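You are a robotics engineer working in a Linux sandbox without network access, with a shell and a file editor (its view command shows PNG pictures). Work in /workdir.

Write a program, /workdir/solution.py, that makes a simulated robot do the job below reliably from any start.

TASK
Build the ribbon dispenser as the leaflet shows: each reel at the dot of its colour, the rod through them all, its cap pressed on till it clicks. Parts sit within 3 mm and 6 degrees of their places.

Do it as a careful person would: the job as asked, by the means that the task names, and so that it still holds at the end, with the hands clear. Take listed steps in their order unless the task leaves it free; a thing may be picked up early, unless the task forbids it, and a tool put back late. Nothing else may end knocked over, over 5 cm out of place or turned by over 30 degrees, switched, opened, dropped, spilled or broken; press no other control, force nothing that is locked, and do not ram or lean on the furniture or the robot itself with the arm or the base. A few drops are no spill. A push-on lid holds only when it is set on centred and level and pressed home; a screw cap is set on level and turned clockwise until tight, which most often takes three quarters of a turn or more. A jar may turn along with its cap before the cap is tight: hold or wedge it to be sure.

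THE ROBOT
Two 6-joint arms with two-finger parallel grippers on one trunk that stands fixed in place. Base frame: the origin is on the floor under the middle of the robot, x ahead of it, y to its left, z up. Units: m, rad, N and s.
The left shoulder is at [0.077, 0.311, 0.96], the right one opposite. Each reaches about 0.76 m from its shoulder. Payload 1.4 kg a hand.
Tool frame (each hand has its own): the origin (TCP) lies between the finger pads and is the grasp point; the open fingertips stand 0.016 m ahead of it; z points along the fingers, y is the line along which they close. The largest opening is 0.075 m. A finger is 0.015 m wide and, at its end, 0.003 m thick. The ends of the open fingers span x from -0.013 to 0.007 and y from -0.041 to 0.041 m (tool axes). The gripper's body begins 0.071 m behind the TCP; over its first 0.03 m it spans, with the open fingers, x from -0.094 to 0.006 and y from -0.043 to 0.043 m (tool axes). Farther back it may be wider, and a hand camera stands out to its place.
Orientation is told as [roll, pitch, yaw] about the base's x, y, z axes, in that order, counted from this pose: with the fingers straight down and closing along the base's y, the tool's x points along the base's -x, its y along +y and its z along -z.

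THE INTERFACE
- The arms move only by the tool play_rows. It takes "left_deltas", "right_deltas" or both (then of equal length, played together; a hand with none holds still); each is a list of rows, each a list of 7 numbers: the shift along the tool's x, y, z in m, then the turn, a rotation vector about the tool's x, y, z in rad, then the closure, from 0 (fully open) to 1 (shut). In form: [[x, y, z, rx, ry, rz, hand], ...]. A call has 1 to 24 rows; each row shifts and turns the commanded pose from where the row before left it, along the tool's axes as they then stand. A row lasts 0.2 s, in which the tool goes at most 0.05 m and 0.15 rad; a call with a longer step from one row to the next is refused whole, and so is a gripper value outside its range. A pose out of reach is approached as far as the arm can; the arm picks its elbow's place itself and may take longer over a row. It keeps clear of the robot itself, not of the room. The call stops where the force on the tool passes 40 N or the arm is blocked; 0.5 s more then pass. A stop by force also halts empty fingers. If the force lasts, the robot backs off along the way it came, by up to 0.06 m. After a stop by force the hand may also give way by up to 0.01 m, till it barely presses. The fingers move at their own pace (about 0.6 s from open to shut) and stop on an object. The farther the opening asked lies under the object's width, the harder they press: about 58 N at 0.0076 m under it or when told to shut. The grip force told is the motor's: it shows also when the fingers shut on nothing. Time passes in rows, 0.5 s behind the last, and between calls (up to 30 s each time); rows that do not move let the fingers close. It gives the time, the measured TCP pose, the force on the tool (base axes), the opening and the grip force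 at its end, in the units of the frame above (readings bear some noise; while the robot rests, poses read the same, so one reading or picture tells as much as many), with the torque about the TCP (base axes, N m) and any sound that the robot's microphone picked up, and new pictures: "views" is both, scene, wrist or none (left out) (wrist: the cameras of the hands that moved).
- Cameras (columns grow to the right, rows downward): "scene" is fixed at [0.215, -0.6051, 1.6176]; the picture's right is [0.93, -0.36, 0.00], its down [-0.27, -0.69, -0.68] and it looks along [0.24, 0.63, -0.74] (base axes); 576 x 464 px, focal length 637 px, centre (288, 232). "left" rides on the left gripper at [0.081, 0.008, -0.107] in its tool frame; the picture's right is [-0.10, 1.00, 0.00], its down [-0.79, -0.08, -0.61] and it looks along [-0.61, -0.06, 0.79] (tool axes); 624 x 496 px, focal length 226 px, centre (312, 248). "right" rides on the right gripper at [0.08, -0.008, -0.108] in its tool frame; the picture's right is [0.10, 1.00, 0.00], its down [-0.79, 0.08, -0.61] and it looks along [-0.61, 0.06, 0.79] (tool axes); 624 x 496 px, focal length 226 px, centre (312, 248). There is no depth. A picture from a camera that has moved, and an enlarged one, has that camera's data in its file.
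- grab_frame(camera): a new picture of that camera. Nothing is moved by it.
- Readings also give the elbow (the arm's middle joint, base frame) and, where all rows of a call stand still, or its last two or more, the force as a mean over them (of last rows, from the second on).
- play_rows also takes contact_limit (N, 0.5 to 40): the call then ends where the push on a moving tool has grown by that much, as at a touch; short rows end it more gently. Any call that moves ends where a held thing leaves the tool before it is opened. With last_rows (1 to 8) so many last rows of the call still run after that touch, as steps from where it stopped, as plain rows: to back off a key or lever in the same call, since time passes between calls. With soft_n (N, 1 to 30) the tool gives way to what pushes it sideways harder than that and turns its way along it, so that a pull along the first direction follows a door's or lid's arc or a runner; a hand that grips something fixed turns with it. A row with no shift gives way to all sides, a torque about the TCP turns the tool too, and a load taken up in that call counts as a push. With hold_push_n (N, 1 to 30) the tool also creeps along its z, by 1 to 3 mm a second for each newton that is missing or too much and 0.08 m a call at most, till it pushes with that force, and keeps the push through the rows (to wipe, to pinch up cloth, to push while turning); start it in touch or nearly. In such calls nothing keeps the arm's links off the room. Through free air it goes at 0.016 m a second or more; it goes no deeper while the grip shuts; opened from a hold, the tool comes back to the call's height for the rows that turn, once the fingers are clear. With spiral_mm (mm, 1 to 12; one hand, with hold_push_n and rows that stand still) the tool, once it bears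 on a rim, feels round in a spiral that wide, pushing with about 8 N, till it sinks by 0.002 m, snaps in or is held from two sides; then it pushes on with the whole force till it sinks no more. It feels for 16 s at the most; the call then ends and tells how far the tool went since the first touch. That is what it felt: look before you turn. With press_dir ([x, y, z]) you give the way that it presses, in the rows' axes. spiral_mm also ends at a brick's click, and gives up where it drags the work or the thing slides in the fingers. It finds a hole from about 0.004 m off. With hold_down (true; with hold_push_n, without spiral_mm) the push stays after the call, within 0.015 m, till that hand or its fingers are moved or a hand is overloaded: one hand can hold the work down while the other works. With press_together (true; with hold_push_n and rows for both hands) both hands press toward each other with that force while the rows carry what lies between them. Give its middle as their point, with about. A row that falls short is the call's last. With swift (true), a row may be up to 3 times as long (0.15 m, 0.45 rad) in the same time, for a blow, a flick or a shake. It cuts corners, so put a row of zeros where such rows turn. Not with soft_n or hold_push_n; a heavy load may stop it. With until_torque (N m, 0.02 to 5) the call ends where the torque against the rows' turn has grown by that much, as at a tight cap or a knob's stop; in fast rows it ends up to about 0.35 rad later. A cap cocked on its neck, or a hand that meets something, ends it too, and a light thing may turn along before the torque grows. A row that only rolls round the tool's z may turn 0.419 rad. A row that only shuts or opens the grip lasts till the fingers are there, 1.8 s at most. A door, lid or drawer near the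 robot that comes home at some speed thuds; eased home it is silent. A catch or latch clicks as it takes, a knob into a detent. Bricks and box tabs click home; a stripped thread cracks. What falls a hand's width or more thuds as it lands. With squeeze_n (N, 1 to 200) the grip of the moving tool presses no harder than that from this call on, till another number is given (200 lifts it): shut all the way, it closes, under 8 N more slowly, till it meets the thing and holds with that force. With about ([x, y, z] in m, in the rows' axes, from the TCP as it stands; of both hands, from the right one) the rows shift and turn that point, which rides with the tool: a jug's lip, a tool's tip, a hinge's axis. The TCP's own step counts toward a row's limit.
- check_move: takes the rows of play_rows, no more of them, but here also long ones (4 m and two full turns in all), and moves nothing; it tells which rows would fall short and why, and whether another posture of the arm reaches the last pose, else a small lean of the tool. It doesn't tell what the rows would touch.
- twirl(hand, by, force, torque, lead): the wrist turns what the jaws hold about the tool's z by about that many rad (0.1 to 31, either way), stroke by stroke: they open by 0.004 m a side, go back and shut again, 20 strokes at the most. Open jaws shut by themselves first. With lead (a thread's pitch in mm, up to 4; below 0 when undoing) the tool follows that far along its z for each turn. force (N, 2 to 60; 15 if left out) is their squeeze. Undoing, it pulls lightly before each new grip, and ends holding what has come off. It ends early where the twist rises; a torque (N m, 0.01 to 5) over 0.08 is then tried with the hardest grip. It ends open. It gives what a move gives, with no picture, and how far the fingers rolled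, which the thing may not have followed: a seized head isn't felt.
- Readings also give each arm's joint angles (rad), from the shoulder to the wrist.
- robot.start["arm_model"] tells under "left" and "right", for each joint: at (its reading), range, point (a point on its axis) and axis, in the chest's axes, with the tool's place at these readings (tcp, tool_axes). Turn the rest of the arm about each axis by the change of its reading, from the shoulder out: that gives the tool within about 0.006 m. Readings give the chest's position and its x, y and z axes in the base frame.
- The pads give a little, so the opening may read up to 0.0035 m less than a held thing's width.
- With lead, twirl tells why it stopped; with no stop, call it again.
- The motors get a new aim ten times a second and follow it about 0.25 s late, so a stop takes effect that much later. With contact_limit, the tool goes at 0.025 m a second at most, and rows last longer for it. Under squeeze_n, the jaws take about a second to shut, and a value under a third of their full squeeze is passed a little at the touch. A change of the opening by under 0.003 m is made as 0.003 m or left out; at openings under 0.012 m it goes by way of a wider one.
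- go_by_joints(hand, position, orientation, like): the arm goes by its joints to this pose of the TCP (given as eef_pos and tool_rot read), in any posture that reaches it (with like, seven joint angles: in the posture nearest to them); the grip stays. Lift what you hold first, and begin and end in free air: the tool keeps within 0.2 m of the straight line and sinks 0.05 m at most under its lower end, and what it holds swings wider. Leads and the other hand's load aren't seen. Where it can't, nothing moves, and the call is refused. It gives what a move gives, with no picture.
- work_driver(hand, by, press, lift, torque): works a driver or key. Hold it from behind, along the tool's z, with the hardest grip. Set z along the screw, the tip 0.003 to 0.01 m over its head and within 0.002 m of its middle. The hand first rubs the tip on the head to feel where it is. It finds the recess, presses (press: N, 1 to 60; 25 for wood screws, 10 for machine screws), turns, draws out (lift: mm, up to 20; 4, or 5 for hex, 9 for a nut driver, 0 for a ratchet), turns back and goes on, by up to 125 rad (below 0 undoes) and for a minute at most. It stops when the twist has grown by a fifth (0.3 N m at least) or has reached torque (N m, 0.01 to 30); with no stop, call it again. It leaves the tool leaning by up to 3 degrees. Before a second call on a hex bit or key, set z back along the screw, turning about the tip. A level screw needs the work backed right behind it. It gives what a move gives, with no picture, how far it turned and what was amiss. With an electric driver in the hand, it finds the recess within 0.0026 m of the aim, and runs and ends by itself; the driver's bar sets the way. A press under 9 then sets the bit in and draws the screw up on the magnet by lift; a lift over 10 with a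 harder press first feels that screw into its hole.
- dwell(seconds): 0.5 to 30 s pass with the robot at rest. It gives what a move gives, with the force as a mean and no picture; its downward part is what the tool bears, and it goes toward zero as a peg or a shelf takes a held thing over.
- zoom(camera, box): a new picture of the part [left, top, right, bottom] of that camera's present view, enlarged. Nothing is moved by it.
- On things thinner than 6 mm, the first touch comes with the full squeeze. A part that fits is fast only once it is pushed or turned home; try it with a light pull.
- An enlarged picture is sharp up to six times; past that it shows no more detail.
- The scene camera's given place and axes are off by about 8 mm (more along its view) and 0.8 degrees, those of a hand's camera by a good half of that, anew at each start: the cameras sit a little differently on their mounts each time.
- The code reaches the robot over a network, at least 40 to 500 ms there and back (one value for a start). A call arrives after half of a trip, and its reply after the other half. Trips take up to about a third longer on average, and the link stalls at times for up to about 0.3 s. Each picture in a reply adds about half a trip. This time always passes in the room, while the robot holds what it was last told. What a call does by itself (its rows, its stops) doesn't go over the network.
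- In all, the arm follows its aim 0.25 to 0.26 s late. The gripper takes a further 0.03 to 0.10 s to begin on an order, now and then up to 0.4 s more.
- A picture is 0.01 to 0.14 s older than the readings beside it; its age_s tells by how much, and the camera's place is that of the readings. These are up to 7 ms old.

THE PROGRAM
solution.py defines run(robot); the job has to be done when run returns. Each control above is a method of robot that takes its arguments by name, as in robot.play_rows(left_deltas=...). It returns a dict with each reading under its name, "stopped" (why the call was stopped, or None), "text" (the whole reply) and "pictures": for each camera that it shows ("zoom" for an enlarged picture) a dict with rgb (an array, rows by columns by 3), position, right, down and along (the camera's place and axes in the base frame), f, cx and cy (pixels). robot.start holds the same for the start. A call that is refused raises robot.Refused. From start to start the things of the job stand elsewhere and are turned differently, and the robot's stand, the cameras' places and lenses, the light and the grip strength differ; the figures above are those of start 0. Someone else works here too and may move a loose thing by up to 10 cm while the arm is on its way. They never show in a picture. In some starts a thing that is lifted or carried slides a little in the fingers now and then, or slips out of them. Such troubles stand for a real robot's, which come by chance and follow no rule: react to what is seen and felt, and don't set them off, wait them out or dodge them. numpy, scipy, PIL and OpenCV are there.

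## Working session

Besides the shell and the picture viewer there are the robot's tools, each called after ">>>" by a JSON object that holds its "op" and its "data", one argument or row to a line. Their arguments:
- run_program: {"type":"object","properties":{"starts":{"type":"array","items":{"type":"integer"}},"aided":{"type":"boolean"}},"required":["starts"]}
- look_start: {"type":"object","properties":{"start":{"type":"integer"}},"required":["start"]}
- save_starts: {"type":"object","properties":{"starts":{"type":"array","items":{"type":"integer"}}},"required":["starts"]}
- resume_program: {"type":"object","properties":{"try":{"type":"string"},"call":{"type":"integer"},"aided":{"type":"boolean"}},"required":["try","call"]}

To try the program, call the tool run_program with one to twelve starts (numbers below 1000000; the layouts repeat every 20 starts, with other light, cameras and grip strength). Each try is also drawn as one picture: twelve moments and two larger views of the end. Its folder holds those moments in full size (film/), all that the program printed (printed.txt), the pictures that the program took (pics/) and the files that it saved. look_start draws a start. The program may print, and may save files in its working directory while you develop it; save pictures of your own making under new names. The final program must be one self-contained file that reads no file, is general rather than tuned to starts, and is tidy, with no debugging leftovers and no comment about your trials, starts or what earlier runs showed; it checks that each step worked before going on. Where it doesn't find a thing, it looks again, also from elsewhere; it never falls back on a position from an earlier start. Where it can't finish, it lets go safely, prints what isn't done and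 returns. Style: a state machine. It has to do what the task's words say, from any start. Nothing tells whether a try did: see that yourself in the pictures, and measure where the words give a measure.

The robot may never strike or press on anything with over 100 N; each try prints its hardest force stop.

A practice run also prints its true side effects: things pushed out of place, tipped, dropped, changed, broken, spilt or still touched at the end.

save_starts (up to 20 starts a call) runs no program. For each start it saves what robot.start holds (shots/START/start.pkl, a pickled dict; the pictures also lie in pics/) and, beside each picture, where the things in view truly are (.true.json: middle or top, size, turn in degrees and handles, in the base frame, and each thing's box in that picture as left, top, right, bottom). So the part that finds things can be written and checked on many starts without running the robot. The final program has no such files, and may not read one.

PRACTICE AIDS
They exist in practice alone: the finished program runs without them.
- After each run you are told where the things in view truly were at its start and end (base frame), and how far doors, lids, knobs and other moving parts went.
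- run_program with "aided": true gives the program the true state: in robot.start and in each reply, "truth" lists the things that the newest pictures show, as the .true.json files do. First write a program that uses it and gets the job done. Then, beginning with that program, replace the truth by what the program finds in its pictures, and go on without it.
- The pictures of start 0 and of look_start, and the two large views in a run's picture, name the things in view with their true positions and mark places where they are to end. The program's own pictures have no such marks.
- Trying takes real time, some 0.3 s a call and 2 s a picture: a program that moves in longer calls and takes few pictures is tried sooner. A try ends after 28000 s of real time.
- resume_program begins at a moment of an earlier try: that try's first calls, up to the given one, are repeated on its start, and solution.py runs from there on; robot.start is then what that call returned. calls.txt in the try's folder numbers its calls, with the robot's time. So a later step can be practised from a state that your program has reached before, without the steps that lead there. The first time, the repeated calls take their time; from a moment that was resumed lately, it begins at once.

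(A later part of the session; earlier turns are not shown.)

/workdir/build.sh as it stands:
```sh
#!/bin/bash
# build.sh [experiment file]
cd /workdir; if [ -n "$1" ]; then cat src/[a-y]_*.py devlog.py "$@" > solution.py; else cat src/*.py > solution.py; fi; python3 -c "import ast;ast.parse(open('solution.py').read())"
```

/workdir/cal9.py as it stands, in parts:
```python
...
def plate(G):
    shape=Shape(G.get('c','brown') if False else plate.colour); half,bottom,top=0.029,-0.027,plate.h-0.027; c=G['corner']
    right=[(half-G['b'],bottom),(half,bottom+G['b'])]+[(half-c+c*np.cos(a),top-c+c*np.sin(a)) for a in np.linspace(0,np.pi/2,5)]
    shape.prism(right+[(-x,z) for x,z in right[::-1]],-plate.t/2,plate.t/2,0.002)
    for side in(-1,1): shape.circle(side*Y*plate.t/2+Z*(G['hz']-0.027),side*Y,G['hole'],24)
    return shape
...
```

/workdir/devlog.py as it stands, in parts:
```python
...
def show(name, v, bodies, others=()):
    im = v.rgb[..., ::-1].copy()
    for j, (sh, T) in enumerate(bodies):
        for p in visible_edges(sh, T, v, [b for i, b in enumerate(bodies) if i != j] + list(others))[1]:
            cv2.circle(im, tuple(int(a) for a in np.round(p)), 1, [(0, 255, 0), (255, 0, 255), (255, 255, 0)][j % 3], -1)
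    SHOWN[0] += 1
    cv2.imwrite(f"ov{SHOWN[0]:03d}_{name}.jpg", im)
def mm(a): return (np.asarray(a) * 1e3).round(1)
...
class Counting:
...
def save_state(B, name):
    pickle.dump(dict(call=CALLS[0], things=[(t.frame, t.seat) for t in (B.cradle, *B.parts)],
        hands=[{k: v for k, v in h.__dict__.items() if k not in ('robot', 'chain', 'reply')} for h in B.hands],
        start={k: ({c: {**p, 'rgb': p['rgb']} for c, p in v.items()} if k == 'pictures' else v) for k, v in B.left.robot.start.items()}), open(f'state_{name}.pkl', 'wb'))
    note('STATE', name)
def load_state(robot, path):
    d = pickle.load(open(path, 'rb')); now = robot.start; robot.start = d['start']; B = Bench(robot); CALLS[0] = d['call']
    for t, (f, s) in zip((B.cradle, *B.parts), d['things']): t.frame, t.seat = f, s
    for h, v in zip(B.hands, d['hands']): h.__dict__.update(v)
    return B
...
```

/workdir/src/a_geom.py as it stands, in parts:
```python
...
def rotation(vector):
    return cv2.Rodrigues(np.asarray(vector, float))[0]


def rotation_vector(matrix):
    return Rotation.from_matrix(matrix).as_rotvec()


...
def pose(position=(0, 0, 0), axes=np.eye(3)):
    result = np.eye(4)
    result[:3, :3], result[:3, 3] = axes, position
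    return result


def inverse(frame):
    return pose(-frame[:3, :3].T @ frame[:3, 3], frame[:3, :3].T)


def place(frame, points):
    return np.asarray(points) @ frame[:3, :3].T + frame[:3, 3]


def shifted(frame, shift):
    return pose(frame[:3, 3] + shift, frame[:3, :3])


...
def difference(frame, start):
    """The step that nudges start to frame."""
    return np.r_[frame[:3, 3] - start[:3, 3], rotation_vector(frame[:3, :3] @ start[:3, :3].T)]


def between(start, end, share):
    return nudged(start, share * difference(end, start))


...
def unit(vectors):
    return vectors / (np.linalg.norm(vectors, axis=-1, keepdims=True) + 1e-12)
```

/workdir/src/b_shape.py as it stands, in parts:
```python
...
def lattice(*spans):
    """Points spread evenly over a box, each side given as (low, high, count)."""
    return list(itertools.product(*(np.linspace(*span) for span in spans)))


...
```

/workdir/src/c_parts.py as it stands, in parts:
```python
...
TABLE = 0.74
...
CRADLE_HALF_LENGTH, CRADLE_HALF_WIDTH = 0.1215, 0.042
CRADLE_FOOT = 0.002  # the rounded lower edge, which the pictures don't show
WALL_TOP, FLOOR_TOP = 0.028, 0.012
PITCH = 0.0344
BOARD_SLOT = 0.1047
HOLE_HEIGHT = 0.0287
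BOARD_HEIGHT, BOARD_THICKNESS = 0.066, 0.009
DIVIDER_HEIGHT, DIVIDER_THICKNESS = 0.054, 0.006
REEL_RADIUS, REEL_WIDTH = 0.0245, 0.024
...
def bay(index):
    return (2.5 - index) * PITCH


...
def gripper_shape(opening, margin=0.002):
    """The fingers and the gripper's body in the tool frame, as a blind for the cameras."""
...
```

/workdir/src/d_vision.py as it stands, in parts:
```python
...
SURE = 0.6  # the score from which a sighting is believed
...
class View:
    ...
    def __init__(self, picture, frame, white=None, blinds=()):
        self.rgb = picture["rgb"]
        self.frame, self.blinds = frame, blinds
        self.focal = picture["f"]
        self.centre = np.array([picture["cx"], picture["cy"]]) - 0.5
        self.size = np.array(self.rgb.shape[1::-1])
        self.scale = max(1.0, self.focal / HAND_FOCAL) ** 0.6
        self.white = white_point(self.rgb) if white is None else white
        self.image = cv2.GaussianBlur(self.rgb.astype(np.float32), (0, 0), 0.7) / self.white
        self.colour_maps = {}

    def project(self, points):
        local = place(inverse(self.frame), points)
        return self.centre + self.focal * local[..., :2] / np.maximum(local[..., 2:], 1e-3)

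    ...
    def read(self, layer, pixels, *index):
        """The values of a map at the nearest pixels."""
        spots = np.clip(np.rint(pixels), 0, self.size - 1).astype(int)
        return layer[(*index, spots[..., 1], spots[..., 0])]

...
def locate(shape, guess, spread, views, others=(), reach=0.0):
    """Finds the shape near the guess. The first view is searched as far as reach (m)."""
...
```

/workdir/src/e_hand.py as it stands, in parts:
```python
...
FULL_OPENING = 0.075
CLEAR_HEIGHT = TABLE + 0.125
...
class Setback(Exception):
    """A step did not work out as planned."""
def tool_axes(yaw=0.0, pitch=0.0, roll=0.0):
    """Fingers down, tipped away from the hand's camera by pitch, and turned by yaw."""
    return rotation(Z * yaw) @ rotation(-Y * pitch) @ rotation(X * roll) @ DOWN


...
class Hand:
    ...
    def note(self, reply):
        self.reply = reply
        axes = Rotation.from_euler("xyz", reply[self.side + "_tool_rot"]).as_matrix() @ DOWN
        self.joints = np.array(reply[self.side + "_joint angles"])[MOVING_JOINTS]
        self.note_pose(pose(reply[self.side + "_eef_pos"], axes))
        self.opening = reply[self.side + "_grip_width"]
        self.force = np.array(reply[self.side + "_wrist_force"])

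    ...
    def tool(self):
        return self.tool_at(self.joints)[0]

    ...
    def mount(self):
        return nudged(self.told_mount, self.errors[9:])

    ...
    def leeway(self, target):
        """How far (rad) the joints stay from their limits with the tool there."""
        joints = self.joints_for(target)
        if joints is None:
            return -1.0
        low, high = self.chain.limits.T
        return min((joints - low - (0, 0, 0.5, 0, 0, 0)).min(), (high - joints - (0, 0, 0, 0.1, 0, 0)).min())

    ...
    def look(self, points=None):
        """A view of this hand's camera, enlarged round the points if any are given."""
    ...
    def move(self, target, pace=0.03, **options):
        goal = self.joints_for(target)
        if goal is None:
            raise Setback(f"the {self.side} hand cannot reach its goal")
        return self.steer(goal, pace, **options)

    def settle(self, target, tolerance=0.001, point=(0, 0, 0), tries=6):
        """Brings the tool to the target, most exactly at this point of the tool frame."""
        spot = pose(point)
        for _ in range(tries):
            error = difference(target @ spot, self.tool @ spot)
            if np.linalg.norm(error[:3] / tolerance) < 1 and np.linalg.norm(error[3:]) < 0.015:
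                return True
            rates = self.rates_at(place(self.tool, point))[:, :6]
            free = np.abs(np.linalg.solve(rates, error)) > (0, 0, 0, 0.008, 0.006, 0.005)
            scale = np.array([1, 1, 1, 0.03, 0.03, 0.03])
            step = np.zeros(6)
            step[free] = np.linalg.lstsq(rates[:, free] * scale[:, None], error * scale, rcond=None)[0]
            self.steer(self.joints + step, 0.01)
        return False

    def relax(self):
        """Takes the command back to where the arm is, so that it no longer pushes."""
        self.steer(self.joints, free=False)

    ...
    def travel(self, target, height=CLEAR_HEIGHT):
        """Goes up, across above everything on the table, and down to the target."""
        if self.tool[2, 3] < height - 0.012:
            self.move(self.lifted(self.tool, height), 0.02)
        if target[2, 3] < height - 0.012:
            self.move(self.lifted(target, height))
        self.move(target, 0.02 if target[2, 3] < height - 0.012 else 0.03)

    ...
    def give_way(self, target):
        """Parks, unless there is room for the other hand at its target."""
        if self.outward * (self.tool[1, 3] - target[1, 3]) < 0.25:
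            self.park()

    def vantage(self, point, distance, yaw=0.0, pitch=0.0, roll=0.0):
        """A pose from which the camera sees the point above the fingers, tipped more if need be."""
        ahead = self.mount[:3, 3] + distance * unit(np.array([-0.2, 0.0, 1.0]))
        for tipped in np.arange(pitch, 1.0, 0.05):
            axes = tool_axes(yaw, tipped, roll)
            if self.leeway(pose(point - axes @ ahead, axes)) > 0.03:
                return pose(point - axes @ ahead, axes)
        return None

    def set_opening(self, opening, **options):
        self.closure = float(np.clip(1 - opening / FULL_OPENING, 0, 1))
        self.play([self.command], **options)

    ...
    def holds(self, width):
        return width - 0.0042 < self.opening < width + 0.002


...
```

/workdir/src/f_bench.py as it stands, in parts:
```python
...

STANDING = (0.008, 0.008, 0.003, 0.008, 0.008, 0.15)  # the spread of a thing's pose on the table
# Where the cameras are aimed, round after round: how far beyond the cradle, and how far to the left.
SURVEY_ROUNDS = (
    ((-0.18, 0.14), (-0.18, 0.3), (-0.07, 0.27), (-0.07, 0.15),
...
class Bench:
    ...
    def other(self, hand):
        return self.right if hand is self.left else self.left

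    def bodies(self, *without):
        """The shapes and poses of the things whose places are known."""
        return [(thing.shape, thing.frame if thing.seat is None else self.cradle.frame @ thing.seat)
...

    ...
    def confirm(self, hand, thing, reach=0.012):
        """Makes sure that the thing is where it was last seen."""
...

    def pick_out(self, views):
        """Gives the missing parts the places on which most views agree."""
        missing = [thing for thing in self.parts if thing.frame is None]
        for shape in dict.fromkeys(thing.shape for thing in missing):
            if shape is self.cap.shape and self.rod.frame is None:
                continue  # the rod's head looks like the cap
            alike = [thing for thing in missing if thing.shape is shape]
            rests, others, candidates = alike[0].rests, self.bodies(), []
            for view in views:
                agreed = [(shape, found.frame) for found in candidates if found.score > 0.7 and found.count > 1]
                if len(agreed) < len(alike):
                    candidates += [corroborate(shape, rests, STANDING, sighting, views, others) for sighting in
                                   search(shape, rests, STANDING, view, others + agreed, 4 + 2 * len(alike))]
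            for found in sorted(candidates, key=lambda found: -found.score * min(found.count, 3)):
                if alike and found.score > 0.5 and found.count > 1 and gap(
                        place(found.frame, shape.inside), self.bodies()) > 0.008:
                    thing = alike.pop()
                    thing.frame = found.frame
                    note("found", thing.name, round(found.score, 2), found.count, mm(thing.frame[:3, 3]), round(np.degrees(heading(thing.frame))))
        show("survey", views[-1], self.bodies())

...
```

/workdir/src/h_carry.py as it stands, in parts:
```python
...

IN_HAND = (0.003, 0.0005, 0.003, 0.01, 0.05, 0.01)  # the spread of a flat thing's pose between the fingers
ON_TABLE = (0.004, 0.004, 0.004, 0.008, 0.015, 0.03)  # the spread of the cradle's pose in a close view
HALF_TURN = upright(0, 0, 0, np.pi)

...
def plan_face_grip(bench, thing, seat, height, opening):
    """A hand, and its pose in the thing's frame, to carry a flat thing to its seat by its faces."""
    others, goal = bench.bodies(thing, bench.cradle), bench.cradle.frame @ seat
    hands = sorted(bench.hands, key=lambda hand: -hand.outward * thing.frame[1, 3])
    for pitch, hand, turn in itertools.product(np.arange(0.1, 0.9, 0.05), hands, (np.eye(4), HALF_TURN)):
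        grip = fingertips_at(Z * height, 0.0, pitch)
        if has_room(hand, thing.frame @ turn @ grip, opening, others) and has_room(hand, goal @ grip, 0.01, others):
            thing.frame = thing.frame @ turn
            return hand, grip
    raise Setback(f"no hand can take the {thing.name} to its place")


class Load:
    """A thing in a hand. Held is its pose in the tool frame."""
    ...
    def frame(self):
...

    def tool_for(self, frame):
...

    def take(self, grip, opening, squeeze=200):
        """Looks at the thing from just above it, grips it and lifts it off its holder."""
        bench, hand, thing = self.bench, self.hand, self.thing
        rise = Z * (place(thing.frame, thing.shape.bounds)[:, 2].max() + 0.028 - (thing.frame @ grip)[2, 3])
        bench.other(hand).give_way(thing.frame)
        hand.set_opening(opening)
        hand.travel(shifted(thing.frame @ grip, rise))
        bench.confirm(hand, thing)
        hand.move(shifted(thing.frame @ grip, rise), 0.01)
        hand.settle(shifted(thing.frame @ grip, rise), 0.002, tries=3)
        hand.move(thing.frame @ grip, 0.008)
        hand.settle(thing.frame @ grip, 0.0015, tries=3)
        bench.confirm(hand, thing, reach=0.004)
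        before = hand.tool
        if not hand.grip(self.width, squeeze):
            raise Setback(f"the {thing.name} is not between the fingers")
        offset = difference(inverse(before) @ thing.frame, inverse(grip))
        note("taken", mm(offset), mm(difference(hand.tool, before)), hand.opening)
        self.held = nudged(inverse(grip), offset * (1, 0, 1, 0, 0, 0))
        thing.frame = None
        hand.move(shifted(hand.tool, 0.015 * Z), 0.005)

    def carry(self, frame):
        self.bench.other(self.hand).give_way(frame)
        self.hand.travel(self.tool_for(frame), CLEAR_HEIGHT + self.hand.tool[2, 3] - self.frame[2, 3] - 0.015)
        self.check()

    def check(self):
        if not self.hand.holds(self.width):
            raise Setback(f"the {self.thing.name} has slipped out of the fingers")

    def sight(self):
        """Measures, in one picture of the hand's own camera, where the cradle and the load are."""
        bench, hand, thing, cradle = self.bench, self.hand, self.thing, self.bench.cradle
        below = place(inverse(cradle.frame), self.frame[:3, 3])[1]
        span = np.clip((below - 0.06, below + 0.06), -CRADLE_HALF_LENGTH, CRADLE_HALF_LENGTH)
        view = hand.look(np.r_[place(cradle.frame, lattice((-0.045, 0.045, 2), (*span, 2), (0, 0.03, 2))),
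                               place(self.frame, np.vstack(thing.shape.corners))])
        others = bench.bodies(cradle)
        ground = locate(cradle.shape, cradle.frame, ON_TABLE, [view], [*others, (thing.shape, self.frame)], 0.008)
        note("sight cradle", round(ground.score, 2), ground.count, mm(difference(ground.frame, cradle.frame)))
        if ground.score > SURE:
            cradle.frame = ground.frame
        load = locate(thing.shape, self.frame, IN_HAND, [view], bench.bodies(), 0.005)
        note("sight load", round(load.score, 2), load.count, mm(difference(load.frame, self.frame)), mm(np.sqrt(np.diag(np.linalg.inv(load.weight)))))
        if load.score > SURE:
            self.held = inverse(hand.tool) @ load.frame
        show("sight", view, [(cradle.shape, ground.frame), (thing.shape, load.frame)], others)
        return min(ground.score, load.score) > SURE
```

```bash
cd /workdir
python3 - <<'EOF'
s=open('/workdir/src/e_hand.py').read()
old=s[s.index('    def settle('):s.index('    def relax(')]
new='''    def settle(self, target, tolerance=0.001, point=(0, 0, 0), tries=6):
        """Brings this point of the tool frame within the tolerance (one, or one per axis) of its place."""
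        for _ in range(tries):
            error = difference(target @ pose(point), self.tool @ pose(point))
            if np.linalg.norm(error[:3] / tolerance) < 1 and np.linalg.norm(error[3:]) < 0.015:
                return True
            self.move(between(self.tool, target, 0.7), 0.01)
        return False

'''
s=s.replace(old,new)
old=s[s.index('    def vantage('):s.index('    def set_opening(')]
new='''    def vantage(self, point, distance, yaw=0.0, pitch=0.0, roll=0.0, slant=0.2):
        """A pose, tipped more if need be, from which the camera sees the point at this slant to the fingers."""
        ahead = self.mount[:3, 3] + distance * unit(np.array([-slant, 0.0, 1.0]))
        for tipped in np.arange(pitch, 1.0, 0.05):
            axes = tool_axes(yaw, tipped, roll)
            if self.leeway(pose(point - axes @ ahead, axes)) > 0.03:
                return pose(point - axes @ ahead, axes)
        return None

'''
s=s.replace(old,new)
open('/workdir/src/e_hand.py','w').write(s)

s=open('/workdir/src/f_bench.py').read()
s=s.replace('''    def pick_out(''','''    def watch(self, hand, point):
        """Posts the hand where its camera sees the point from beyond the cradle's end."""
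        vantage = hand.vantage(point, 0.39, -1.2 * hand.outward, 0.35, slant=0.5)
        if vantage is None:
            raise Setback(f"the {hand.side} hand cannot get a view")
        if hand.opening < 0.07:
            hand.set_opening(FULL_OPENING)
        hand.travel(vantage)

    def close_view(self, hand, points, loose=()):
        """An enlarged view of the points and the cradle near them, and the cradle's sighting in it."""
        cradle = self.cradle
        along = place(inverse(cradle.frame), points)[:, 1].mean()
        along = np.clip(along, 0.09 - CRADLE_HALF_LENGTH, CRADLE_HALF_LENGTH - 0.09)
        near = place(cradle.frame, lattice((-0.045, 0.045, 2), (along - 0.07, along + 0.07, 2), (0, 0.03, 2)))
        view = hand.look(np.r_[near, points])
        view.blinds += [(gripper_shape(self.other(hand).opening, 0.005), inverse(view.frame) @ self.other(hand).tool)]
        sighting = locate(cradle.shape, cradle.frame, ON_TABLE, [view], [*self.bodies(cradle), *loose], 0.012)
        note("close view", hand.side, round(sighting.score, 2), sighting.count, mm(difference(sighting.frame, cradle.frame)))
        if sighting.score < SURE:
            show("bad", view, [(cradle.shape, sighting.frame)], [*self.bodies(cradle), *loose])
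            raise Setback("the cradle is not where it was")
        return view, sighting.frame

    def pick_out(''',1)
s=s.replace("on the table\n# Where","on the table\nON_TABLE = (0.005, 0.005, 0.004, 0.01, 0.012, 0.03)  # and that of the cradle's in a close view\n# Where")
open('/workdir/src/f_bench.py','w').write(s)

s=open('/workdir/src/h_carry.py').read()
s=s.replace(s[s.index('ON_TABLE ='):s.index('HALF_TURN =')],'')
s=s.replace("IN_HAND = (0.003, 0.0005, 0.003, 0.01, 0.05, 0.01)","IN_HAND = (0.004, 0.0003, 0.004, 0.005, 0.08, 0.005)")
old=s[s.index('    def carry('):]
new='''    def carry(self, frame):
        """Takes the load to this pose, above everything on the table."""
        hanging = self.hand.tool[2, 3] - place(self.frame, np.vstack(self.thing.shape.corners))[:, 2].min()
        self.hand.travel(self.tool_for(frame), max(CLEAR_HEIGHT, TABLE + 0.1 + hanging))
        self.check()

    def check(self):
        if not self.hand.holds(self.width):
            raise Setback(f"the {self.thing.name} has slipped out of the fingers")

    def sight_cradle(self):
        """Measures where the cradle is as this hand's camera sees it."""
        corners = place(self.frame, np.vstack(self.thing.shape.corners))
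        view, self.bench.cradle.frame = self.bench.close_view(self.hand, corners, [(self.thing.shape, self.frame)])
        return view

    def sight(self):
        """Measures where the cradle is and, with the other hand's camera, how the load sits in the fingers."""
        bench, shape, own = self.bench, self.thing.shape, self.sight_cradle()
        corners = place(self.frame, np.vstack(shape.corners))
        side, cradle = bench.close_view(bench.other(self.hand), corners, [(shape, self.frame)])
        side.register(cradle, bench.cradle.frame)
        sighting = locate(shape, self.frame, IN_HAND, [side, own], bench.bodies(), 0.01)
        note("sight load", round(sighting.score, 2), sighting.count, mm(difference(sighting.frame, self.frame)))
        show("side", side, [(bench.cradle.shape, bench.cradle.frame), (shape, sighting.frame)], bench.bodies(bench.cradle))
        if sighting.score > SURE:
            self.held = inverse(self.hand.tool) @ sighting.frame

    def release(self, seat, spare):
        """Lets go of the load at its seat and draws the fingers out."""
        hand = self.hand
        hand.set_opening(self.width + spare)
        self.thing.frame, self.thing.seat = self.bench.cradle.frame @ seat, seat
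        hand.move(shifted(hand.tool, 0.035 * Z), 0.01)
'''
s=s.replace(old,new)
open('/workdir/src/h_carry.py','w').write(s)

s=open('/workdir/src/d_vision.py').read()
s=s.replace('''    def project(self, points):''','''    def register(self, seen, known):
        """Moves the camera so that a thing that it saw at one pose lies at the known one."""
        correction = known @ inverse(seen)
        self.frame = correction @ self.frame

    def project(self, points):''',1)
s=s.replace("self.frame, self.blinds = frame, blinds","self.frame, self.blinds = frame, list(blinds)")
open('/workdir/src/d_vision.py','w').write(s)
EOF
cat > src/i_plates.py <<'EOF'


# ---------------------------------------------------------------- plates and reels

SLOT_DEPTH = WALL_TOP - FLOOR_TOP
TILT = 0.08
# Where the plate's lower corner is aimed from try to try: across the cradle and along it.
SLOT_AIMS = ((2, 0), (2, 0), (3, 1), (3, -1), (5, 0), (0, 0), (2, 2), (2, -2), (4, 1), (4, -1))


def slot_plate(bench, plate, seat):
    """Sets a board or divider into its slot: one corner first, then upright, then home."""
    low, high = plate.shape.bounds
    width, corner = high[1] - low[1], np.array([low[0], 0, low[2]])
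    hand, grip = plan_face_grip(bench, plate, seat, high[2] - 0.018, width + 0.02)
    load = Load(bench, hand, plate, width)

    def poised(across, along, height, tilt=0.0):
        offset = pose(corner + (across, along, height), rotation(-Y * tilt)) @ pose(-corner)
        return bench.cradle.frame @ seat @ offset

    def lower(*where):
        hand.move(load.tool_for(poised(*where)), 0.004, free=False)
        load.check()
        note("   lower", mm(place(inverse(bench.cradle.frame @ seat) @ load.frame, corner) - corner), mm(rotation_vector((inverse(bench.cradle.frame @ seat) @ load.frame)[:3, :3])).round(), hand.force)
        return place(inverse(poised(0, 0, 0)) @ load.frame, np.zeros(3))[2]

    load.take(grip, width + 0.02)
    bench.watch(bench.other(hand), poised(0, 0, 0.015)[:3, 3])
    load.carry(poised(0, 0, SLOT_DEPTH + 0.018, TILT))
    for across, along in np.array(SLOT_AIMS) / 1000:
        load.sight()
        hand.move(load.tool_for(poised(across, along, SLOT_DEPTH + 0.004, TILT)), 0.008)
        hand.settle(load.tool_for(poised(across, along, SLOT_DEPTH + 0.004, TILT)), (0.0015, 0.0008, 0.003),
                    place(load.held, corner))
        note("   hover", mm(place(inverse(bench.cradle.frame @ seat) @ load.frame, corner) - corner))
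        lower(across, along, SLOT_DEPTH - 0.008, TILT)
        if lower(-0.003, 0, SLOT_DEPTH - 0.013) < SLOT_DEPTH - 0.004 and lower(0, 0, -0.009) < 0.003:
            hand.relax()
            return load.release(seat, 0.01)
        hand.move(load.tool_for(poised(0, 0, SLOT_DEPTH + 0.01)), 0.006, free=False)
    raise Setback(f"the {plate.name} does not go into its slot")


def lay_reel(bench, reel, seat):
    """Lowers a reel between its plates as far as the fingers can follow, and lets it settle."""
    depth = 0.009
    hand, grip = plan_face_grip(bench, reel, seat, REEL_RADIUS - depth, REEL_WIDTH + 0.02)
    load = Load(bench, hand, reel, REEL_WIDTH)
    at_end = abs(seat[1, 3]) > 2 * PITCH
    rise = FLOOR_TOP + (BOARD_HEIGHT if at_end else DIVIDER_HEIGHT) - seat[2, 3] - REEL_RADIUS
    load.take(grip, REEL_WIDTH + 0.02, 25)
    bench.other(hand).give_way(bench.cradle.frame @ seat)
    load.carry(shifted(bench.cradle.frame @ seat, (rise + 2 * REEL_RADIUS + 0.012) * Z))
    load.sight_cradle()
    above = load.tool_for(shifted(bench.cradle.frame @ seat, (rise + 2 * REEL_RADIUS + 0.003) * Z))
    hand.move(above, 0.008)
    hand.settle(above, (0.003, 0.001, 0.003), place(load.held, -REEL_RADIUS * Z))
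    note("   hover", mm(difference(load.frame, bench.cradle.frame @ seat)))
    hand.move(load.tool_for(shifted(bench.cradle.frame @ seat, (rise + depth) * Z)), 0.008, free=False)
    note("   low", mm(difference(load.frame, bench.cradle.frame @ seat)), mm(rise + depth), hand.force)
    load.check()
    load.release(seat, 0.008)
EOF
cat > e11.py <<'EOF'
def plates(B):
    for y,t in zip((1,-1),sorted(B.boards,key=lambda t:-t.frame[1,3])):
        note('=====',t.name,y); slot_plate(B,t,pose((0,y*BOARD_SLOT,FLOOR_TOP+HOLE_HEIGHT)))
    for k,t in zip(range(-2,3),sorted(B.dividers,key=lambda t:t.frame[0,3]-0.3*t.frame[1,3])):
        note('=====',t.name,k); slot_plate(B,t,pose((0,k*PITCH,FLOOR_TOP+HOLE_HEIGHT)))
def run(robot):
    robot=Counting(robot); B=load_state(robot,'/workdir/runs/011_start3/state_turned.pkl'); L,R=B.hands
    plates(B); save_state(B,'plates')
EOF
./build.sh e11.py
```

```text
(no output)
```

>>> {"op": "resume_program", "data": {
  "try": "011_start3",
  "call": 130
}}

```text
start 3: the program ran to its end; ended at 547 s after 192 calls; force stops 0; side effects: none; picture: runs/018_start3/film.png
truly, at the start (base frame, m): dispenser cradle middle [0.531, 0.042, 0.755], turned 55.0 degrees; end board middle [0.54, 0.24, 0.773], turned -90.0 degrees; end board middle [0.54, -0.14, 0.773], turned -90.0 degrees; divider middle [0.355, -0.14, 0.767], turned -90.0 degrees; divider middle [0.355, -0.195, 0.767], turned -90.0 degrees; divider middle [0.355, -0.25, 0.767], turned -90.0 degrees; divider middle [0.45, -0.17, 0.767], turned -90.0 degrees; divider middle [0.45, -0.225, 0.767], turned -90.0 degrees; red satin reel middle [0.45, 0.302, 0.765], turned 180.0 degrees; orange satin reel middle [0.355, 0.24, 0.765], turned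 180.0 degrees; yellow satin reel middle [0.45, 0.364, 0.765], turned 180.0 degrees; green satin reel middle [0.355, 0.364, 0.765], turned 180.0 degrees; blue satin reel middle [0.45, 0.24, 0.765], turned 180.0 degrees; purple satin reel middle [0.355, 0.302, 0.765], turned 180.0 degrees; reel rod middle [0.355, 0.055, 0.756], turned -90.0 degrees; rod cap middle [0.54, -0.23, 0.749], turned 90.0 degrees
truly, at the end (base frame, m): dispenser cradle middle [0.435, 0.024, 0.755], turned -91.0 degrees; end board middle [0.438, 0.128, 0.787], turned -91.0 degrees; end board middle [0.433, -0.08, 0.787], turned -91.0 degrees; divider middle [0.433, -0.044, 0.781], turned -91.0 degrees; divider middle [0.435, -0.01, 0.781], turned -91.0 degrees; divider middle [0.435, 0.024, 0.781], turned -91.0 degrees; divider middle [0.436, 0.058, 0.781], turned -91.0 degrees; divider middle [0.437, 0.093, 0.781], turned -91.0 degrees; red satin reel middle [0.45, 0.302, 0.765], turned 180.0 degrees; orange satin reel middle [0.355, 0.24, 0.765], turned 180.0 degrees; yellow satin reel middle [0.45, 0.364, 0.765], turned 180.0 degrees; green satin reel middle [0.355, 0.364, 0.765], turned 180.0 degrees; blue satin reel middle [0.45, 0.24, 0.765], turned 180.0 degrees; purple satin reel middle [0.355, 0.302, 0.765], turned 180.0 degrees; reel rod middle [0.355, 0.055, 0.756], turned -90.0 degrees; rod cap middle [0.54, -0.23, 0.749], turned 90.0 degrees
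```

```bash
cd /workdir; cut -c1-150 runs/018_start3/notes.txt | sed 's/  */ /g' | head -90
```

```text
[130] ===== end board 1
[134] inspect end board 1.0 92 [ 1.2 -2.7 -2.4 4.9 -0. -5.2]
[138] inspect end board 0.97 88 [ 0.1 -0.5 -0.6 -1.8 -3.3 -4.9]
[139] taken [ 0.5 -0.1 2.1 1.3 -0. 4.8] [-0.7 -0.1 -1.1 -0.4 3.4 5.2] 0.008
[145] close view left 0.93 672 [ 1.7 1.3 -1.3 1. 1. 1.8]
[146] close view right 0.89 639 [-3.2 0.7 0.2 1.9 2.2 7.8]
[146] sight load 0.9 169 [-0.1 0.2 1.9 3.2 5.4 0.9]
[148] hover [ 2.5 -0.2 20.5]
[149] lower [ 1. -0.1 9.5] [ -1. -83. -2.] [-1.1 -0.1 1.2]
[150] lower [-1. 0.2 3.9] [ 2. -7. -4.] [-1.2 0.1 0.6]
[151] lower [-0.1 -0. -1. ] [ 2. -6. 1.] [-0.5 0.4 5.7]
[154] ===== end board -1
[158] inspect end board 1.0 88 [ 1.5 -0.1 -2.8 0.3 0.7 -1.5]
[164] inspect end board 1.0 88 [ 0.5 -1.2 1.3 -0.6 2.1 -3.8]
[165] taken [-1.7 -0. -0.7 -1.7 -2.5 3.6] [ 0. 0.1 0.2 0.4 -0.9 0.9] 0.008
[172] close view right 0.88 665 [-0.5 -2.6 0.3 0.7 -0.3 2.5]
[173] close view left 0.88 644 [-1.4 -0.9 1.3 -3.1 1.1 -5.6]
[173] sight load 0.93 166 [-0.6 -0.2 0.6 1.5 -4.1 -0.8]
[174] hover [ 0.8 -0.1 19.1]
[175] lower [0.5 0.1 9.3] [ -5. -75. -2.] [-0.6 0. 0.5]
[176] lower [0.5 0.2 4.7] [ 0. -12. 2.] [-4. -1.5 0.4]
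[177] lower [-0.2 0.2 -0.4] [ 2. -5. -0.] [-3.4 -0.7 4.6]
[180] ===== divider -2
[185] inspect divider 0.88 127 [ 1.5 -0.7 -3.7 -3.6 -1.7 -6.3]
[188] inspect divider 0.94 127 [-0.5 0.1 1. -0.1 -0.2 -1.4]
[189] taken [-0.4 -0.1 -1.8 3.5 0.3 8.2] [ 0.2 -0.2 0.3 1. -1.1 -1.2] 0.0053
[195] close view right 0.86 611 [-1.2 1.7 0.7 -0.1 0.4 4.5]
[196] close view left 0.92 609 [-0.1 -2.5 -0.3 -0.7 0.9 -9.7]
[196] sight load 0.95 151 [ 0.4 -0.2 0.3 -1.8 11.2 1.6]
[203] hover [ 3.8 1. 21.8]
[204] lower [1. 0.5 9.3] [ 4. -86. 1.] [0. 0.3 1.3]
[205] lower [ 0.2 -1. 6.4] [ -4. -16. 2.] [-3.9 -2.4 -0.1]
[206] lower [ 0.5 -0.6 -0.3] [ 0. -9. -0.] [-2.4 -2. 3.4]
[209] ===== divider -1
[214] inspect divider 0.9 127 [ 0.5 1. -2.8 -8.4 -1.2 1.7]
[222] inspect divider 0.73 78 [-1.7 -0.7 6.5 16.3 0.8 5.4]
[223] taken [ 0.2 -0.9 -7.4 -17.4 1.7 -4.2] [ 0.1 0. 0. 1.4 -0.6 0.4] 0.0053
[229] close view right 0.87 538 [ 1.2 -1. 0.3 2.1 1.4 -2.7]
[230] close view left 0.92 537 [-0.4 1.2 -0.4 -1.3 0.7 -3. ]
[230] sight load 0.9 156 [ 2.9 -0.2 -6.1 -3.1 12.2 2. ]
[233] hover [ 1.6 -0.3 18.6]
[234] lower [ 1.9 0.4 10.5] [ 2. -83. 1.] [-1.9 -0.1 2.2]
[235] lower [-0.2 -0.2 6.2] [ 1. -13. 4.] [-4.3 -3.4 0. ]
[236] lower [ 1. 0.2 -0.4] [ -2. -10. 1.] [-1.7 -1.3 3.8]
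[239] ===== divider 0
[244] inspect divider 0.95 127 [ 0.4 1.6 -4. -6.9 0.1 -0.5]
[250] inspect divider 0.92 127 [-0.4 -0.6 1.2 -1.9 -0.1 -2.7]
[251] taken [ 0.2 -0.7 -1. 3.3 -2.7 3.1] [-0.1 0. -0.2 -1.3 0.6 -0.1] 0.0053
[257] close view right 0.87 513 [-0.9 1.9 1.2 3.4 0.8 3.6]
[258] close view left 0.95 532 [ 0.3 -0.3 -1.9 -2.4 1. -7. ]
[258] sight load 0.92 157 [ 0.4 -0.1 0.3 -1.7 8.6 1.3]
[265] hover [ 2.1 0.5 20.8]
[266] lower [ 1.6 -0.8 9.1] [ 1. -82. 0.] [2.3 0.3 0.5]
[267] lower [ 0.4 -1.1 6.3] [ -0. -16. 0.] [-4.3 -3.4 0. ]
[268] lower [ 0.8 -1.2 -1.2] [ 1. -12. -2.] [-3.9 -3.8 2.2]
[271] ===== divider 1
[276] inspect divider 0.91 127 [-0.1 0.9 -2.4 -6.5 -1. 0.2]
[279] inspect divider 0.93 125 [ 0.7 -0.6 0.1 -0.7 1.1 -2.7]
[280] taken [-0.1 -0.4 0.2 1.9 3. 3.8] [-0.2 0.2 -0.6 -0.2 1.9 0.8] 0.0053
[286] close view right 0.8 506 [ 1.2 -0.6 0.2 -0.5 -5.2 -2.6]
[287] close view left 0.93 540 [-0.8 0.3 -2.9 -3.1 4.2 -5.1]
[287] sight load 0.84 164 [ 0.6 -0.2 1. -4. 6.1 -0.7]
[288] hover [ 1.4 0. 21.2]
[289] lower [ 1.3 -0.5 8.6] [ -2. -79. 1.] [0.5 0.8 1.8]
[290] lower [-0.1 -0.8 4.4] [ -4. -15. 6.] [-4.3 -5. -1.1]
[291] lower [ 0.6 -0.2 -0.9] [-1. -6. -4.] [-4.5 -4.9 1.9]
[294] ===== divider 2
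[299] inspect divider 0.94 125 [-0. -0.9 -2.2 -5.2 -0.6 -9.5]
[307] inspect divider 0.98 125 [ 0.8 1.1 -0.7 1.7 2.1 3.4]
[308] taken [-0. 0.9 1.5 -2.6 6.9 -0.6] [-1.4 0.6 -1.3 2.3 8.7 2.7] 0.0053
[314] close view right 0.84 428 [-0.1 0.8 1.2 1.1 -4.9 0.4]
[315] close view left 0.94 485 [-0.9 -0.4 -4.3 -3.1 3. -4. ]
[315] sight load 0.86 161 [ 1.9 -0.1 2. -3.6 3.7 2.1]
[316] hover [ 2.3 -0.5 22.1]
[317] lower [ 2.5 0.1 10. ] [ 4. -84. 1.] [2.1 2.3 3.7]
[318] lower [ 0.7 -0.6 6.8] [ 2. -13. -4.] [-3.6 -4.9 -1. ]
[319] lower [ 1.8 -0.9 -1.4] [ 0. -9. 1.] [-1.4 -1.5 3.9]
[322] STATE plates
```

```bash
cd /workdir
python3 - <<'EOF'
s=open('/workdir/src/h_carry.py').read()
s=s.replace("""        hand.settle(thing.frame @ grip, 0.0015, tries=3)
        bench.confirm(hand, thing, reach=0.004)
""","""        hand.settle(thing.frame @ grip, 0.002, tries=3)
""")
open('/workdir/src/h_carry.py','w').write(s)
EOF
cat > e12.py <<'EOF'
def reels(B):
    for t in sorted(B.reels,key=lambda t:t.frame[0,3]+0.3*t.frame[1,3]):
        note('=====',t.name); lay_reel(B,t,pose((0,bay(B.reels.index(t)),FLOOR_TOP+HOLE_HEIGHT)))
def run(robot):
    robot=Counting(robot); B=load_state(robot,'/workdir/runs/018_start3/state_plates.pkl'); L,R=B.hands
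    reels(B); save_state(B,'reels')
EOF
./build.sh e12.py
```

```text
(no output)
```

>>> {"op": "resume_program", "data": {
  "try": "018_start3",
  "call": 322
}}

```text
start 3: the program crashed; ended at 580 s after 18 calls; force stops 0; side effects: none; picture: runs/019_start3/film.png
truly, at the start (base frame, m): dispenser cradle middle [0.531, 0.042, 0.755], turned 55.0 degrees; end board middle [0.54, 0.24, 0.773], turned -90.0 degrees; end board middle [0.54, -0.14, 0.773], turned -90.0 degrees; divider middle [0.355, -0.14, 0.767], turned -90.0 degrees; divider middle [0.355, -0.195, 0.767], turned -90.0 degrees; divider middle [0.355, -0.25, 0.767], turned -90.0 degrees; divider middle [0.45, -0.17, 0.767], turned -90.0 degrees; divider middle [0.45, -0.225, 0.767], turned -90.0 degrees; red satin reel middle [0.45, 0.302, 0.765], turned 180.0 degrees; orange satin reel middle [0.355, 0.24, 0.765], turned 180.0 degrees; yellow satin reel middle [0.45, 0.364, 0.765], turned 180.0 degrees; green satin reel middle [0.355, 0.364, 0.765], turned 180.0 degrees; blue satin reel middle [0.45, 0.24, 0.765], turned 180.0 degrees; purple satin reel middle [0.355, 0.302, 0.765], turned 180.0 degrees; reel rod middle [0.355, 0.055, 0.756], turned -90.0 degrees; rod cap middle [0.54, -0.23, 0.749], turned 90.0 degrees
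truly, at the end (base frame, m): dispenser cradle middle [0.435, 0.024, 0.755], turned -91.0 degrees; end board middle [0.438, 0.128, 0.787], turned -91.0 degrees; end board middle [0.433, -0.08, 0.787], turned -91.0 degrees; divider middle [0.433, -0.044, 0.781], turned -91.0 degrees; divider middle [0.435, -0.01, 0.781], turned -91.0 degrees; divider middle [0.435, 0.024, 0.781], turned -91.0 degrees; divider middle [0.436, 0.059, 0.781], turned -91.0 degrees; divider middle [0.437, 0.093, 0.781], turned -91.0 degrees; red satin reel middle [0.45, 0.302, 0.765], turned 180.0 degrees; orange satin reel middle [0.436, 0.074, 0.782], turned -1.0 degrees; yellow satin reel middle [0.45, 0.364, 0.765], turned 180.0 degrees; green satin reel middle [0.355, 0.364, 0.765], turned 180.0 degrees; blue satin reel middle [0.45, 0.24, 0.765], turned 180.0 degrees; purple satin reel middle [0.355, 0.302, 0.765], turned 180.0 degrees; reel rod middle [0.355, 0.055, 0.756], turned -90.0 degrees; rod cap middle [0.54, -0.23, 0.749], turned 90.0 degrees
Traceback (most recent call last):
  File "solution.py", line 1379, in run
    reels(B); save_state(B,'reels')
    ~~~~~^^^
  File "solution.py", line 1376, in reels
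    note('=====',t.name); lay_reel(B,t,pose((0,bay(B.reels.index(t)),FLOOR_TOP+HOLE_HEIGHT)))
                          ~~~~~~~~^^^^^^^^^^^^^^^^^^^^^^^^^^^^^^^^^^^^^^^^^^^^^^^^^^^^^^^^^^^
  File "solution.py", line 1305, in lay_reel
    hand, grip = plan_face_grip(bench, reel, seat, REEL_RADIUS - depth, REEL_WIDTH + 0.02)
                 ~~~~~~~~~~~~~~^^^^^^^^^^^^^^^^^^^^^^^^^^^^^^^^^^^^^^^^^^^^^^^^^^^^^^^^^^^
  File "solution.py", line 1186, in plan_face_grip
    raise Setback(f"no hand can take the {thing.name} to its place")
<run_path>.Setback: no hand can take the purple reel to its place
```

```bash
cd /workdir; cut -c1-150 runs/019_start3/notes.txt | sed 's/  */ /g' | head -90
```

```text
[322] ===== orange reel
[328] inspect orange reel 0.9 169 [ 3.4 -2.4 -3.8 -1.8 -0.3 -2.9]
[331] taken [-0.9 -0.8 0.3 -0.1 -2.6 1. ] [-0.3 -0.2 -1.5 1.9 2.1 -1.8] 0.0238
[336] close view left 0.87 466 [-0.4 -0.3 -2.9 -7.7 9.3 -4.1]
[337] hover [-2.1 0.4 53.7 -0.2 -0.2 -1.4]
[338] low [-0.7 -0.3 10.9 3.8 4.9 -1. ] 9.8 [-0.4 -0.1 2. ]
[340] ===== purple reel
```

```bash
cd /workdir; python3 - <<'EOF'
s=open('/workdir/src/h_carry.py').read()
s=s.replace("""    others, goal = bench.bodies(thing, bench.cradle), bench.cradle.frame @ seat
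""","""    others = bench.bodies(thing, bench.cradle, *(part for part in bench.parts if part.seat is not None))
    goal = bench.cradle.frame @ seat
""")
open('/workdir/src/h_carry.py','w').write(s)
EOF
./build.sh e12.py
```

```text
(no output)
```

>>> {"op": "resume_program", "data": {
  "try": "018_start3",
  "call": 322
}}

```text
start 3: the program ran to its end; ended at 730 s after 106 calls; force stops 0; side effects: none; picture: runs/020_start3/film.png
truly, at the start (base frame, m): dispenser cradle middle [0.531, 0.042, 0.755], turned 55.0 degrees; end board middle [0.54, 0.24, 0.773], turned -90.0 degrees; end board middle [0.54, -0.14, 0.773], turned -90.0 degrees; divider middle [0.355, -0.14, 0.767], turned -90.0 degrees; divider middle [0.355, -0.195, 0.767], turned -90.0 degrees; divider middle [0.355, -0.25, 0.767], turned -90.0 degrees; divider middle [0.45, -0.17, 0.767], turned -90.0 degrees; divider middle [0.45, -0.225, 0.767], turned -90.0 degrees; red satin reel middle [0.45, 0.302, 0.765], turned 180.0 degrees; orange satin reel middle [0.355, 0.24, 0.765], turned 180.0 degrees; yellow satin reel middle [0.45, 0.364, 0.765], turned 180.0 degrees; green satin reel middle [0.355, 0.364, 0.765], turned 180.0 degrees; blue satin reel middle [0.45, 0.24, 0.765], turned 180.0 degrees; purple satin reel middle [0.355, 0.302, 0.765], turned 180.0 degrees; reel rod middle [0.355, 0.055, 0.756], turned -90.0 degrees; rod cap middle [0.54, -0.23, 0.749], turned 90.0 degrees
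truly, at the end (base frame, m): dispenser cradle middle [0.435, 0.024, 0.755], turned -91.0 degrees; end board middle [0.438, 0.128, 0.787], turned -91.0 degrees; end board middle [0.433, -0.08, 0.787], turned -91.0 degrees; divider middle [0.434, -0.044, 0.781], turned -91.0 degrees; divider middle [0.435, -0.01, 0.781], turned -91.0 degrees; divider middle [0.435, 0.024, 0.781], turned -91.0 degrees; divider middle [0.436, 0.059, 0.781], turned -91.0 degrees; divider middle [0.437, 0.093, 0.781], turned -91.0 degrees; red satin reel middle [0.437, 0.111, 0.783], turned 179.0 degrees; orange satin reel middle [0.437, 0.077, 0.782], turned 163.0 degrees; yellow satin reel middle [0.436, 0.042, 0.783], turned 179.0 degrees; green satin reel middle [0.435, 0.008, 0.782], turned 179.0 degrees; blue satin reel middle [0.434, -0.025, 0.783], turned 179.0 degrees; purple satin reel middle [0.433, -0.064, 0.782], turned 179.0 degrees; reel rod middle [0.355, 0.055, 0.756], turned -90.0 degrees; rod cap middle [0.54, -0.23, 0.749], turned 90.0 degrees
```

```bash
cd /workdir; cut -c1-150 runs/020_start3/notes.txt | sed 's/  */ /g' | head -90
```

```text
[322] ===== orange reel
[328] inspect orange reel 0.93 169 [ 3.5 -1.5 -4. -0.6 -0.4 -0.7]
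[333] taken [-0.5 -1.1 0.7 1.1 -0.7 3.9] [-0.2 -0.2 -1.4 3. 1.1 1.3] 0.0238
[338] close view left 0.87 469 [-0.3 0.2 -3.2 -7.3 9.9 -3.7]
[339] hover [-1.3 0.2 53.2 4.3 3.4 -3.2]
[340] low [ 0.5 1. 10.7 3.4 0.3 4.6] 9.8 [-0.1 0. 2.9]
[342] ===== purple reel
[346] inspect purple reel 0.87 184 [ 4.1 0.3 -3.5 -0.3 -0.2 5.7]
[350] taken [ 1.3 -0.3 0.8 2.4 -0.4 0.9] [ 0.3 -0.4 -0. -1.8 -2.1 -0.5] 0.0238
[354] close view left 0.84 483 [-0.2 -2.7 2.2 -3.3 -4.4 -2.1]
[357] hover [-1.2 0.2 66.3 -0.4 0.9 -0.2]
[358] low [ -2.6 1.9 46.2 -10. -4.3 0.3] 21.8 [ 3.6 -3.9 9.2]
[360] ===== green reel
[364] inspect green reel 0.89 180 [ 3.1 1.4 -3.9 1.9 0.4 1.7]
[368] taken [ 0.8 -0.3 -0.7 2.1 1.2 0.5] [ 0.5 -0.4 0.3 0. -0. -0. ] 0.0238
[373] close view left 0.84 426 [-0.4 0.7 -0.5 -0.1 2.7 -1.7]
[374] hover [ 0.8 -0.5 54.6 -2. 1.4 3.4]
[375] low [ 0.2 -0.5 11.5 1.1 -3.5 -1.4] 9.8 [ 2.6 -1.9 3. ]
[377] ===== blue reel
[381] inspect blue reel 0.9 180 [ 4.3 0.2 -3.7 -0.5 0.4 3.5]
[384] taken [-0.3 0.6 0.1 -0.5 -2.3 0.3] [-1.5 1. -2.6 4. 0.1 0.4] 0.0238
[389] close view left 0.86 379 [ 0.7 -0.2 0.7 1.2 -0.3 2. ]
[391] hover [ 0.8 0.1 53.2 -2.2 -4.6 1.3]
[392] low [-2.8 1.3 11.4 2.6 7.5 -0.1] 9.8 [ 7.7 -7.1 0.7]
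[394] ===== red reel
[398] inspect red reel 0.95 178 [ 4. 0.7 -5. 2.6 -0.2 -7.9]
[402] taken [-0.2 -0.4 0.9 1.6 6.5 0.1] [-0.1 0.3 -0.3 -0.1 0. -4. ] 0.0238
[406] close view left 0.92 427 [-1.3 1.3 -2.9 3.1 2.2 -2. ]
[407] hover [-0.9 -0. 66.2 -1.1 5.3 -0.6]
[408] low [ 0.2 -0.2 22.8 2. -1.7 -0.4] 21.8 [-0.4 0.6 1.7]
[410] ===== yellow reel
[414] inspect yellow reel 0.92 178 [ 4.7 5. -3.3 2.1 -0.3 1.3]
[417] taken [0.7 0.5 0.2 1.3 2.6 0.6] [-0.4 -0.1 -0.4 0. -0. 0. ] 0.0238
[422] close view left 0.84 375 [ 0.6 -1.1 2.1 -2.5 -1.9 0.7]
[425] hover [ 1.1 -0. 53.5 -0.8 -4.4 -0.9]
[426] low [-0.1 0. 11.4 -0.8 -4.4 1.1] 9.8 [ 1.4 -0.9 0.4]
[428] STATE reels
```

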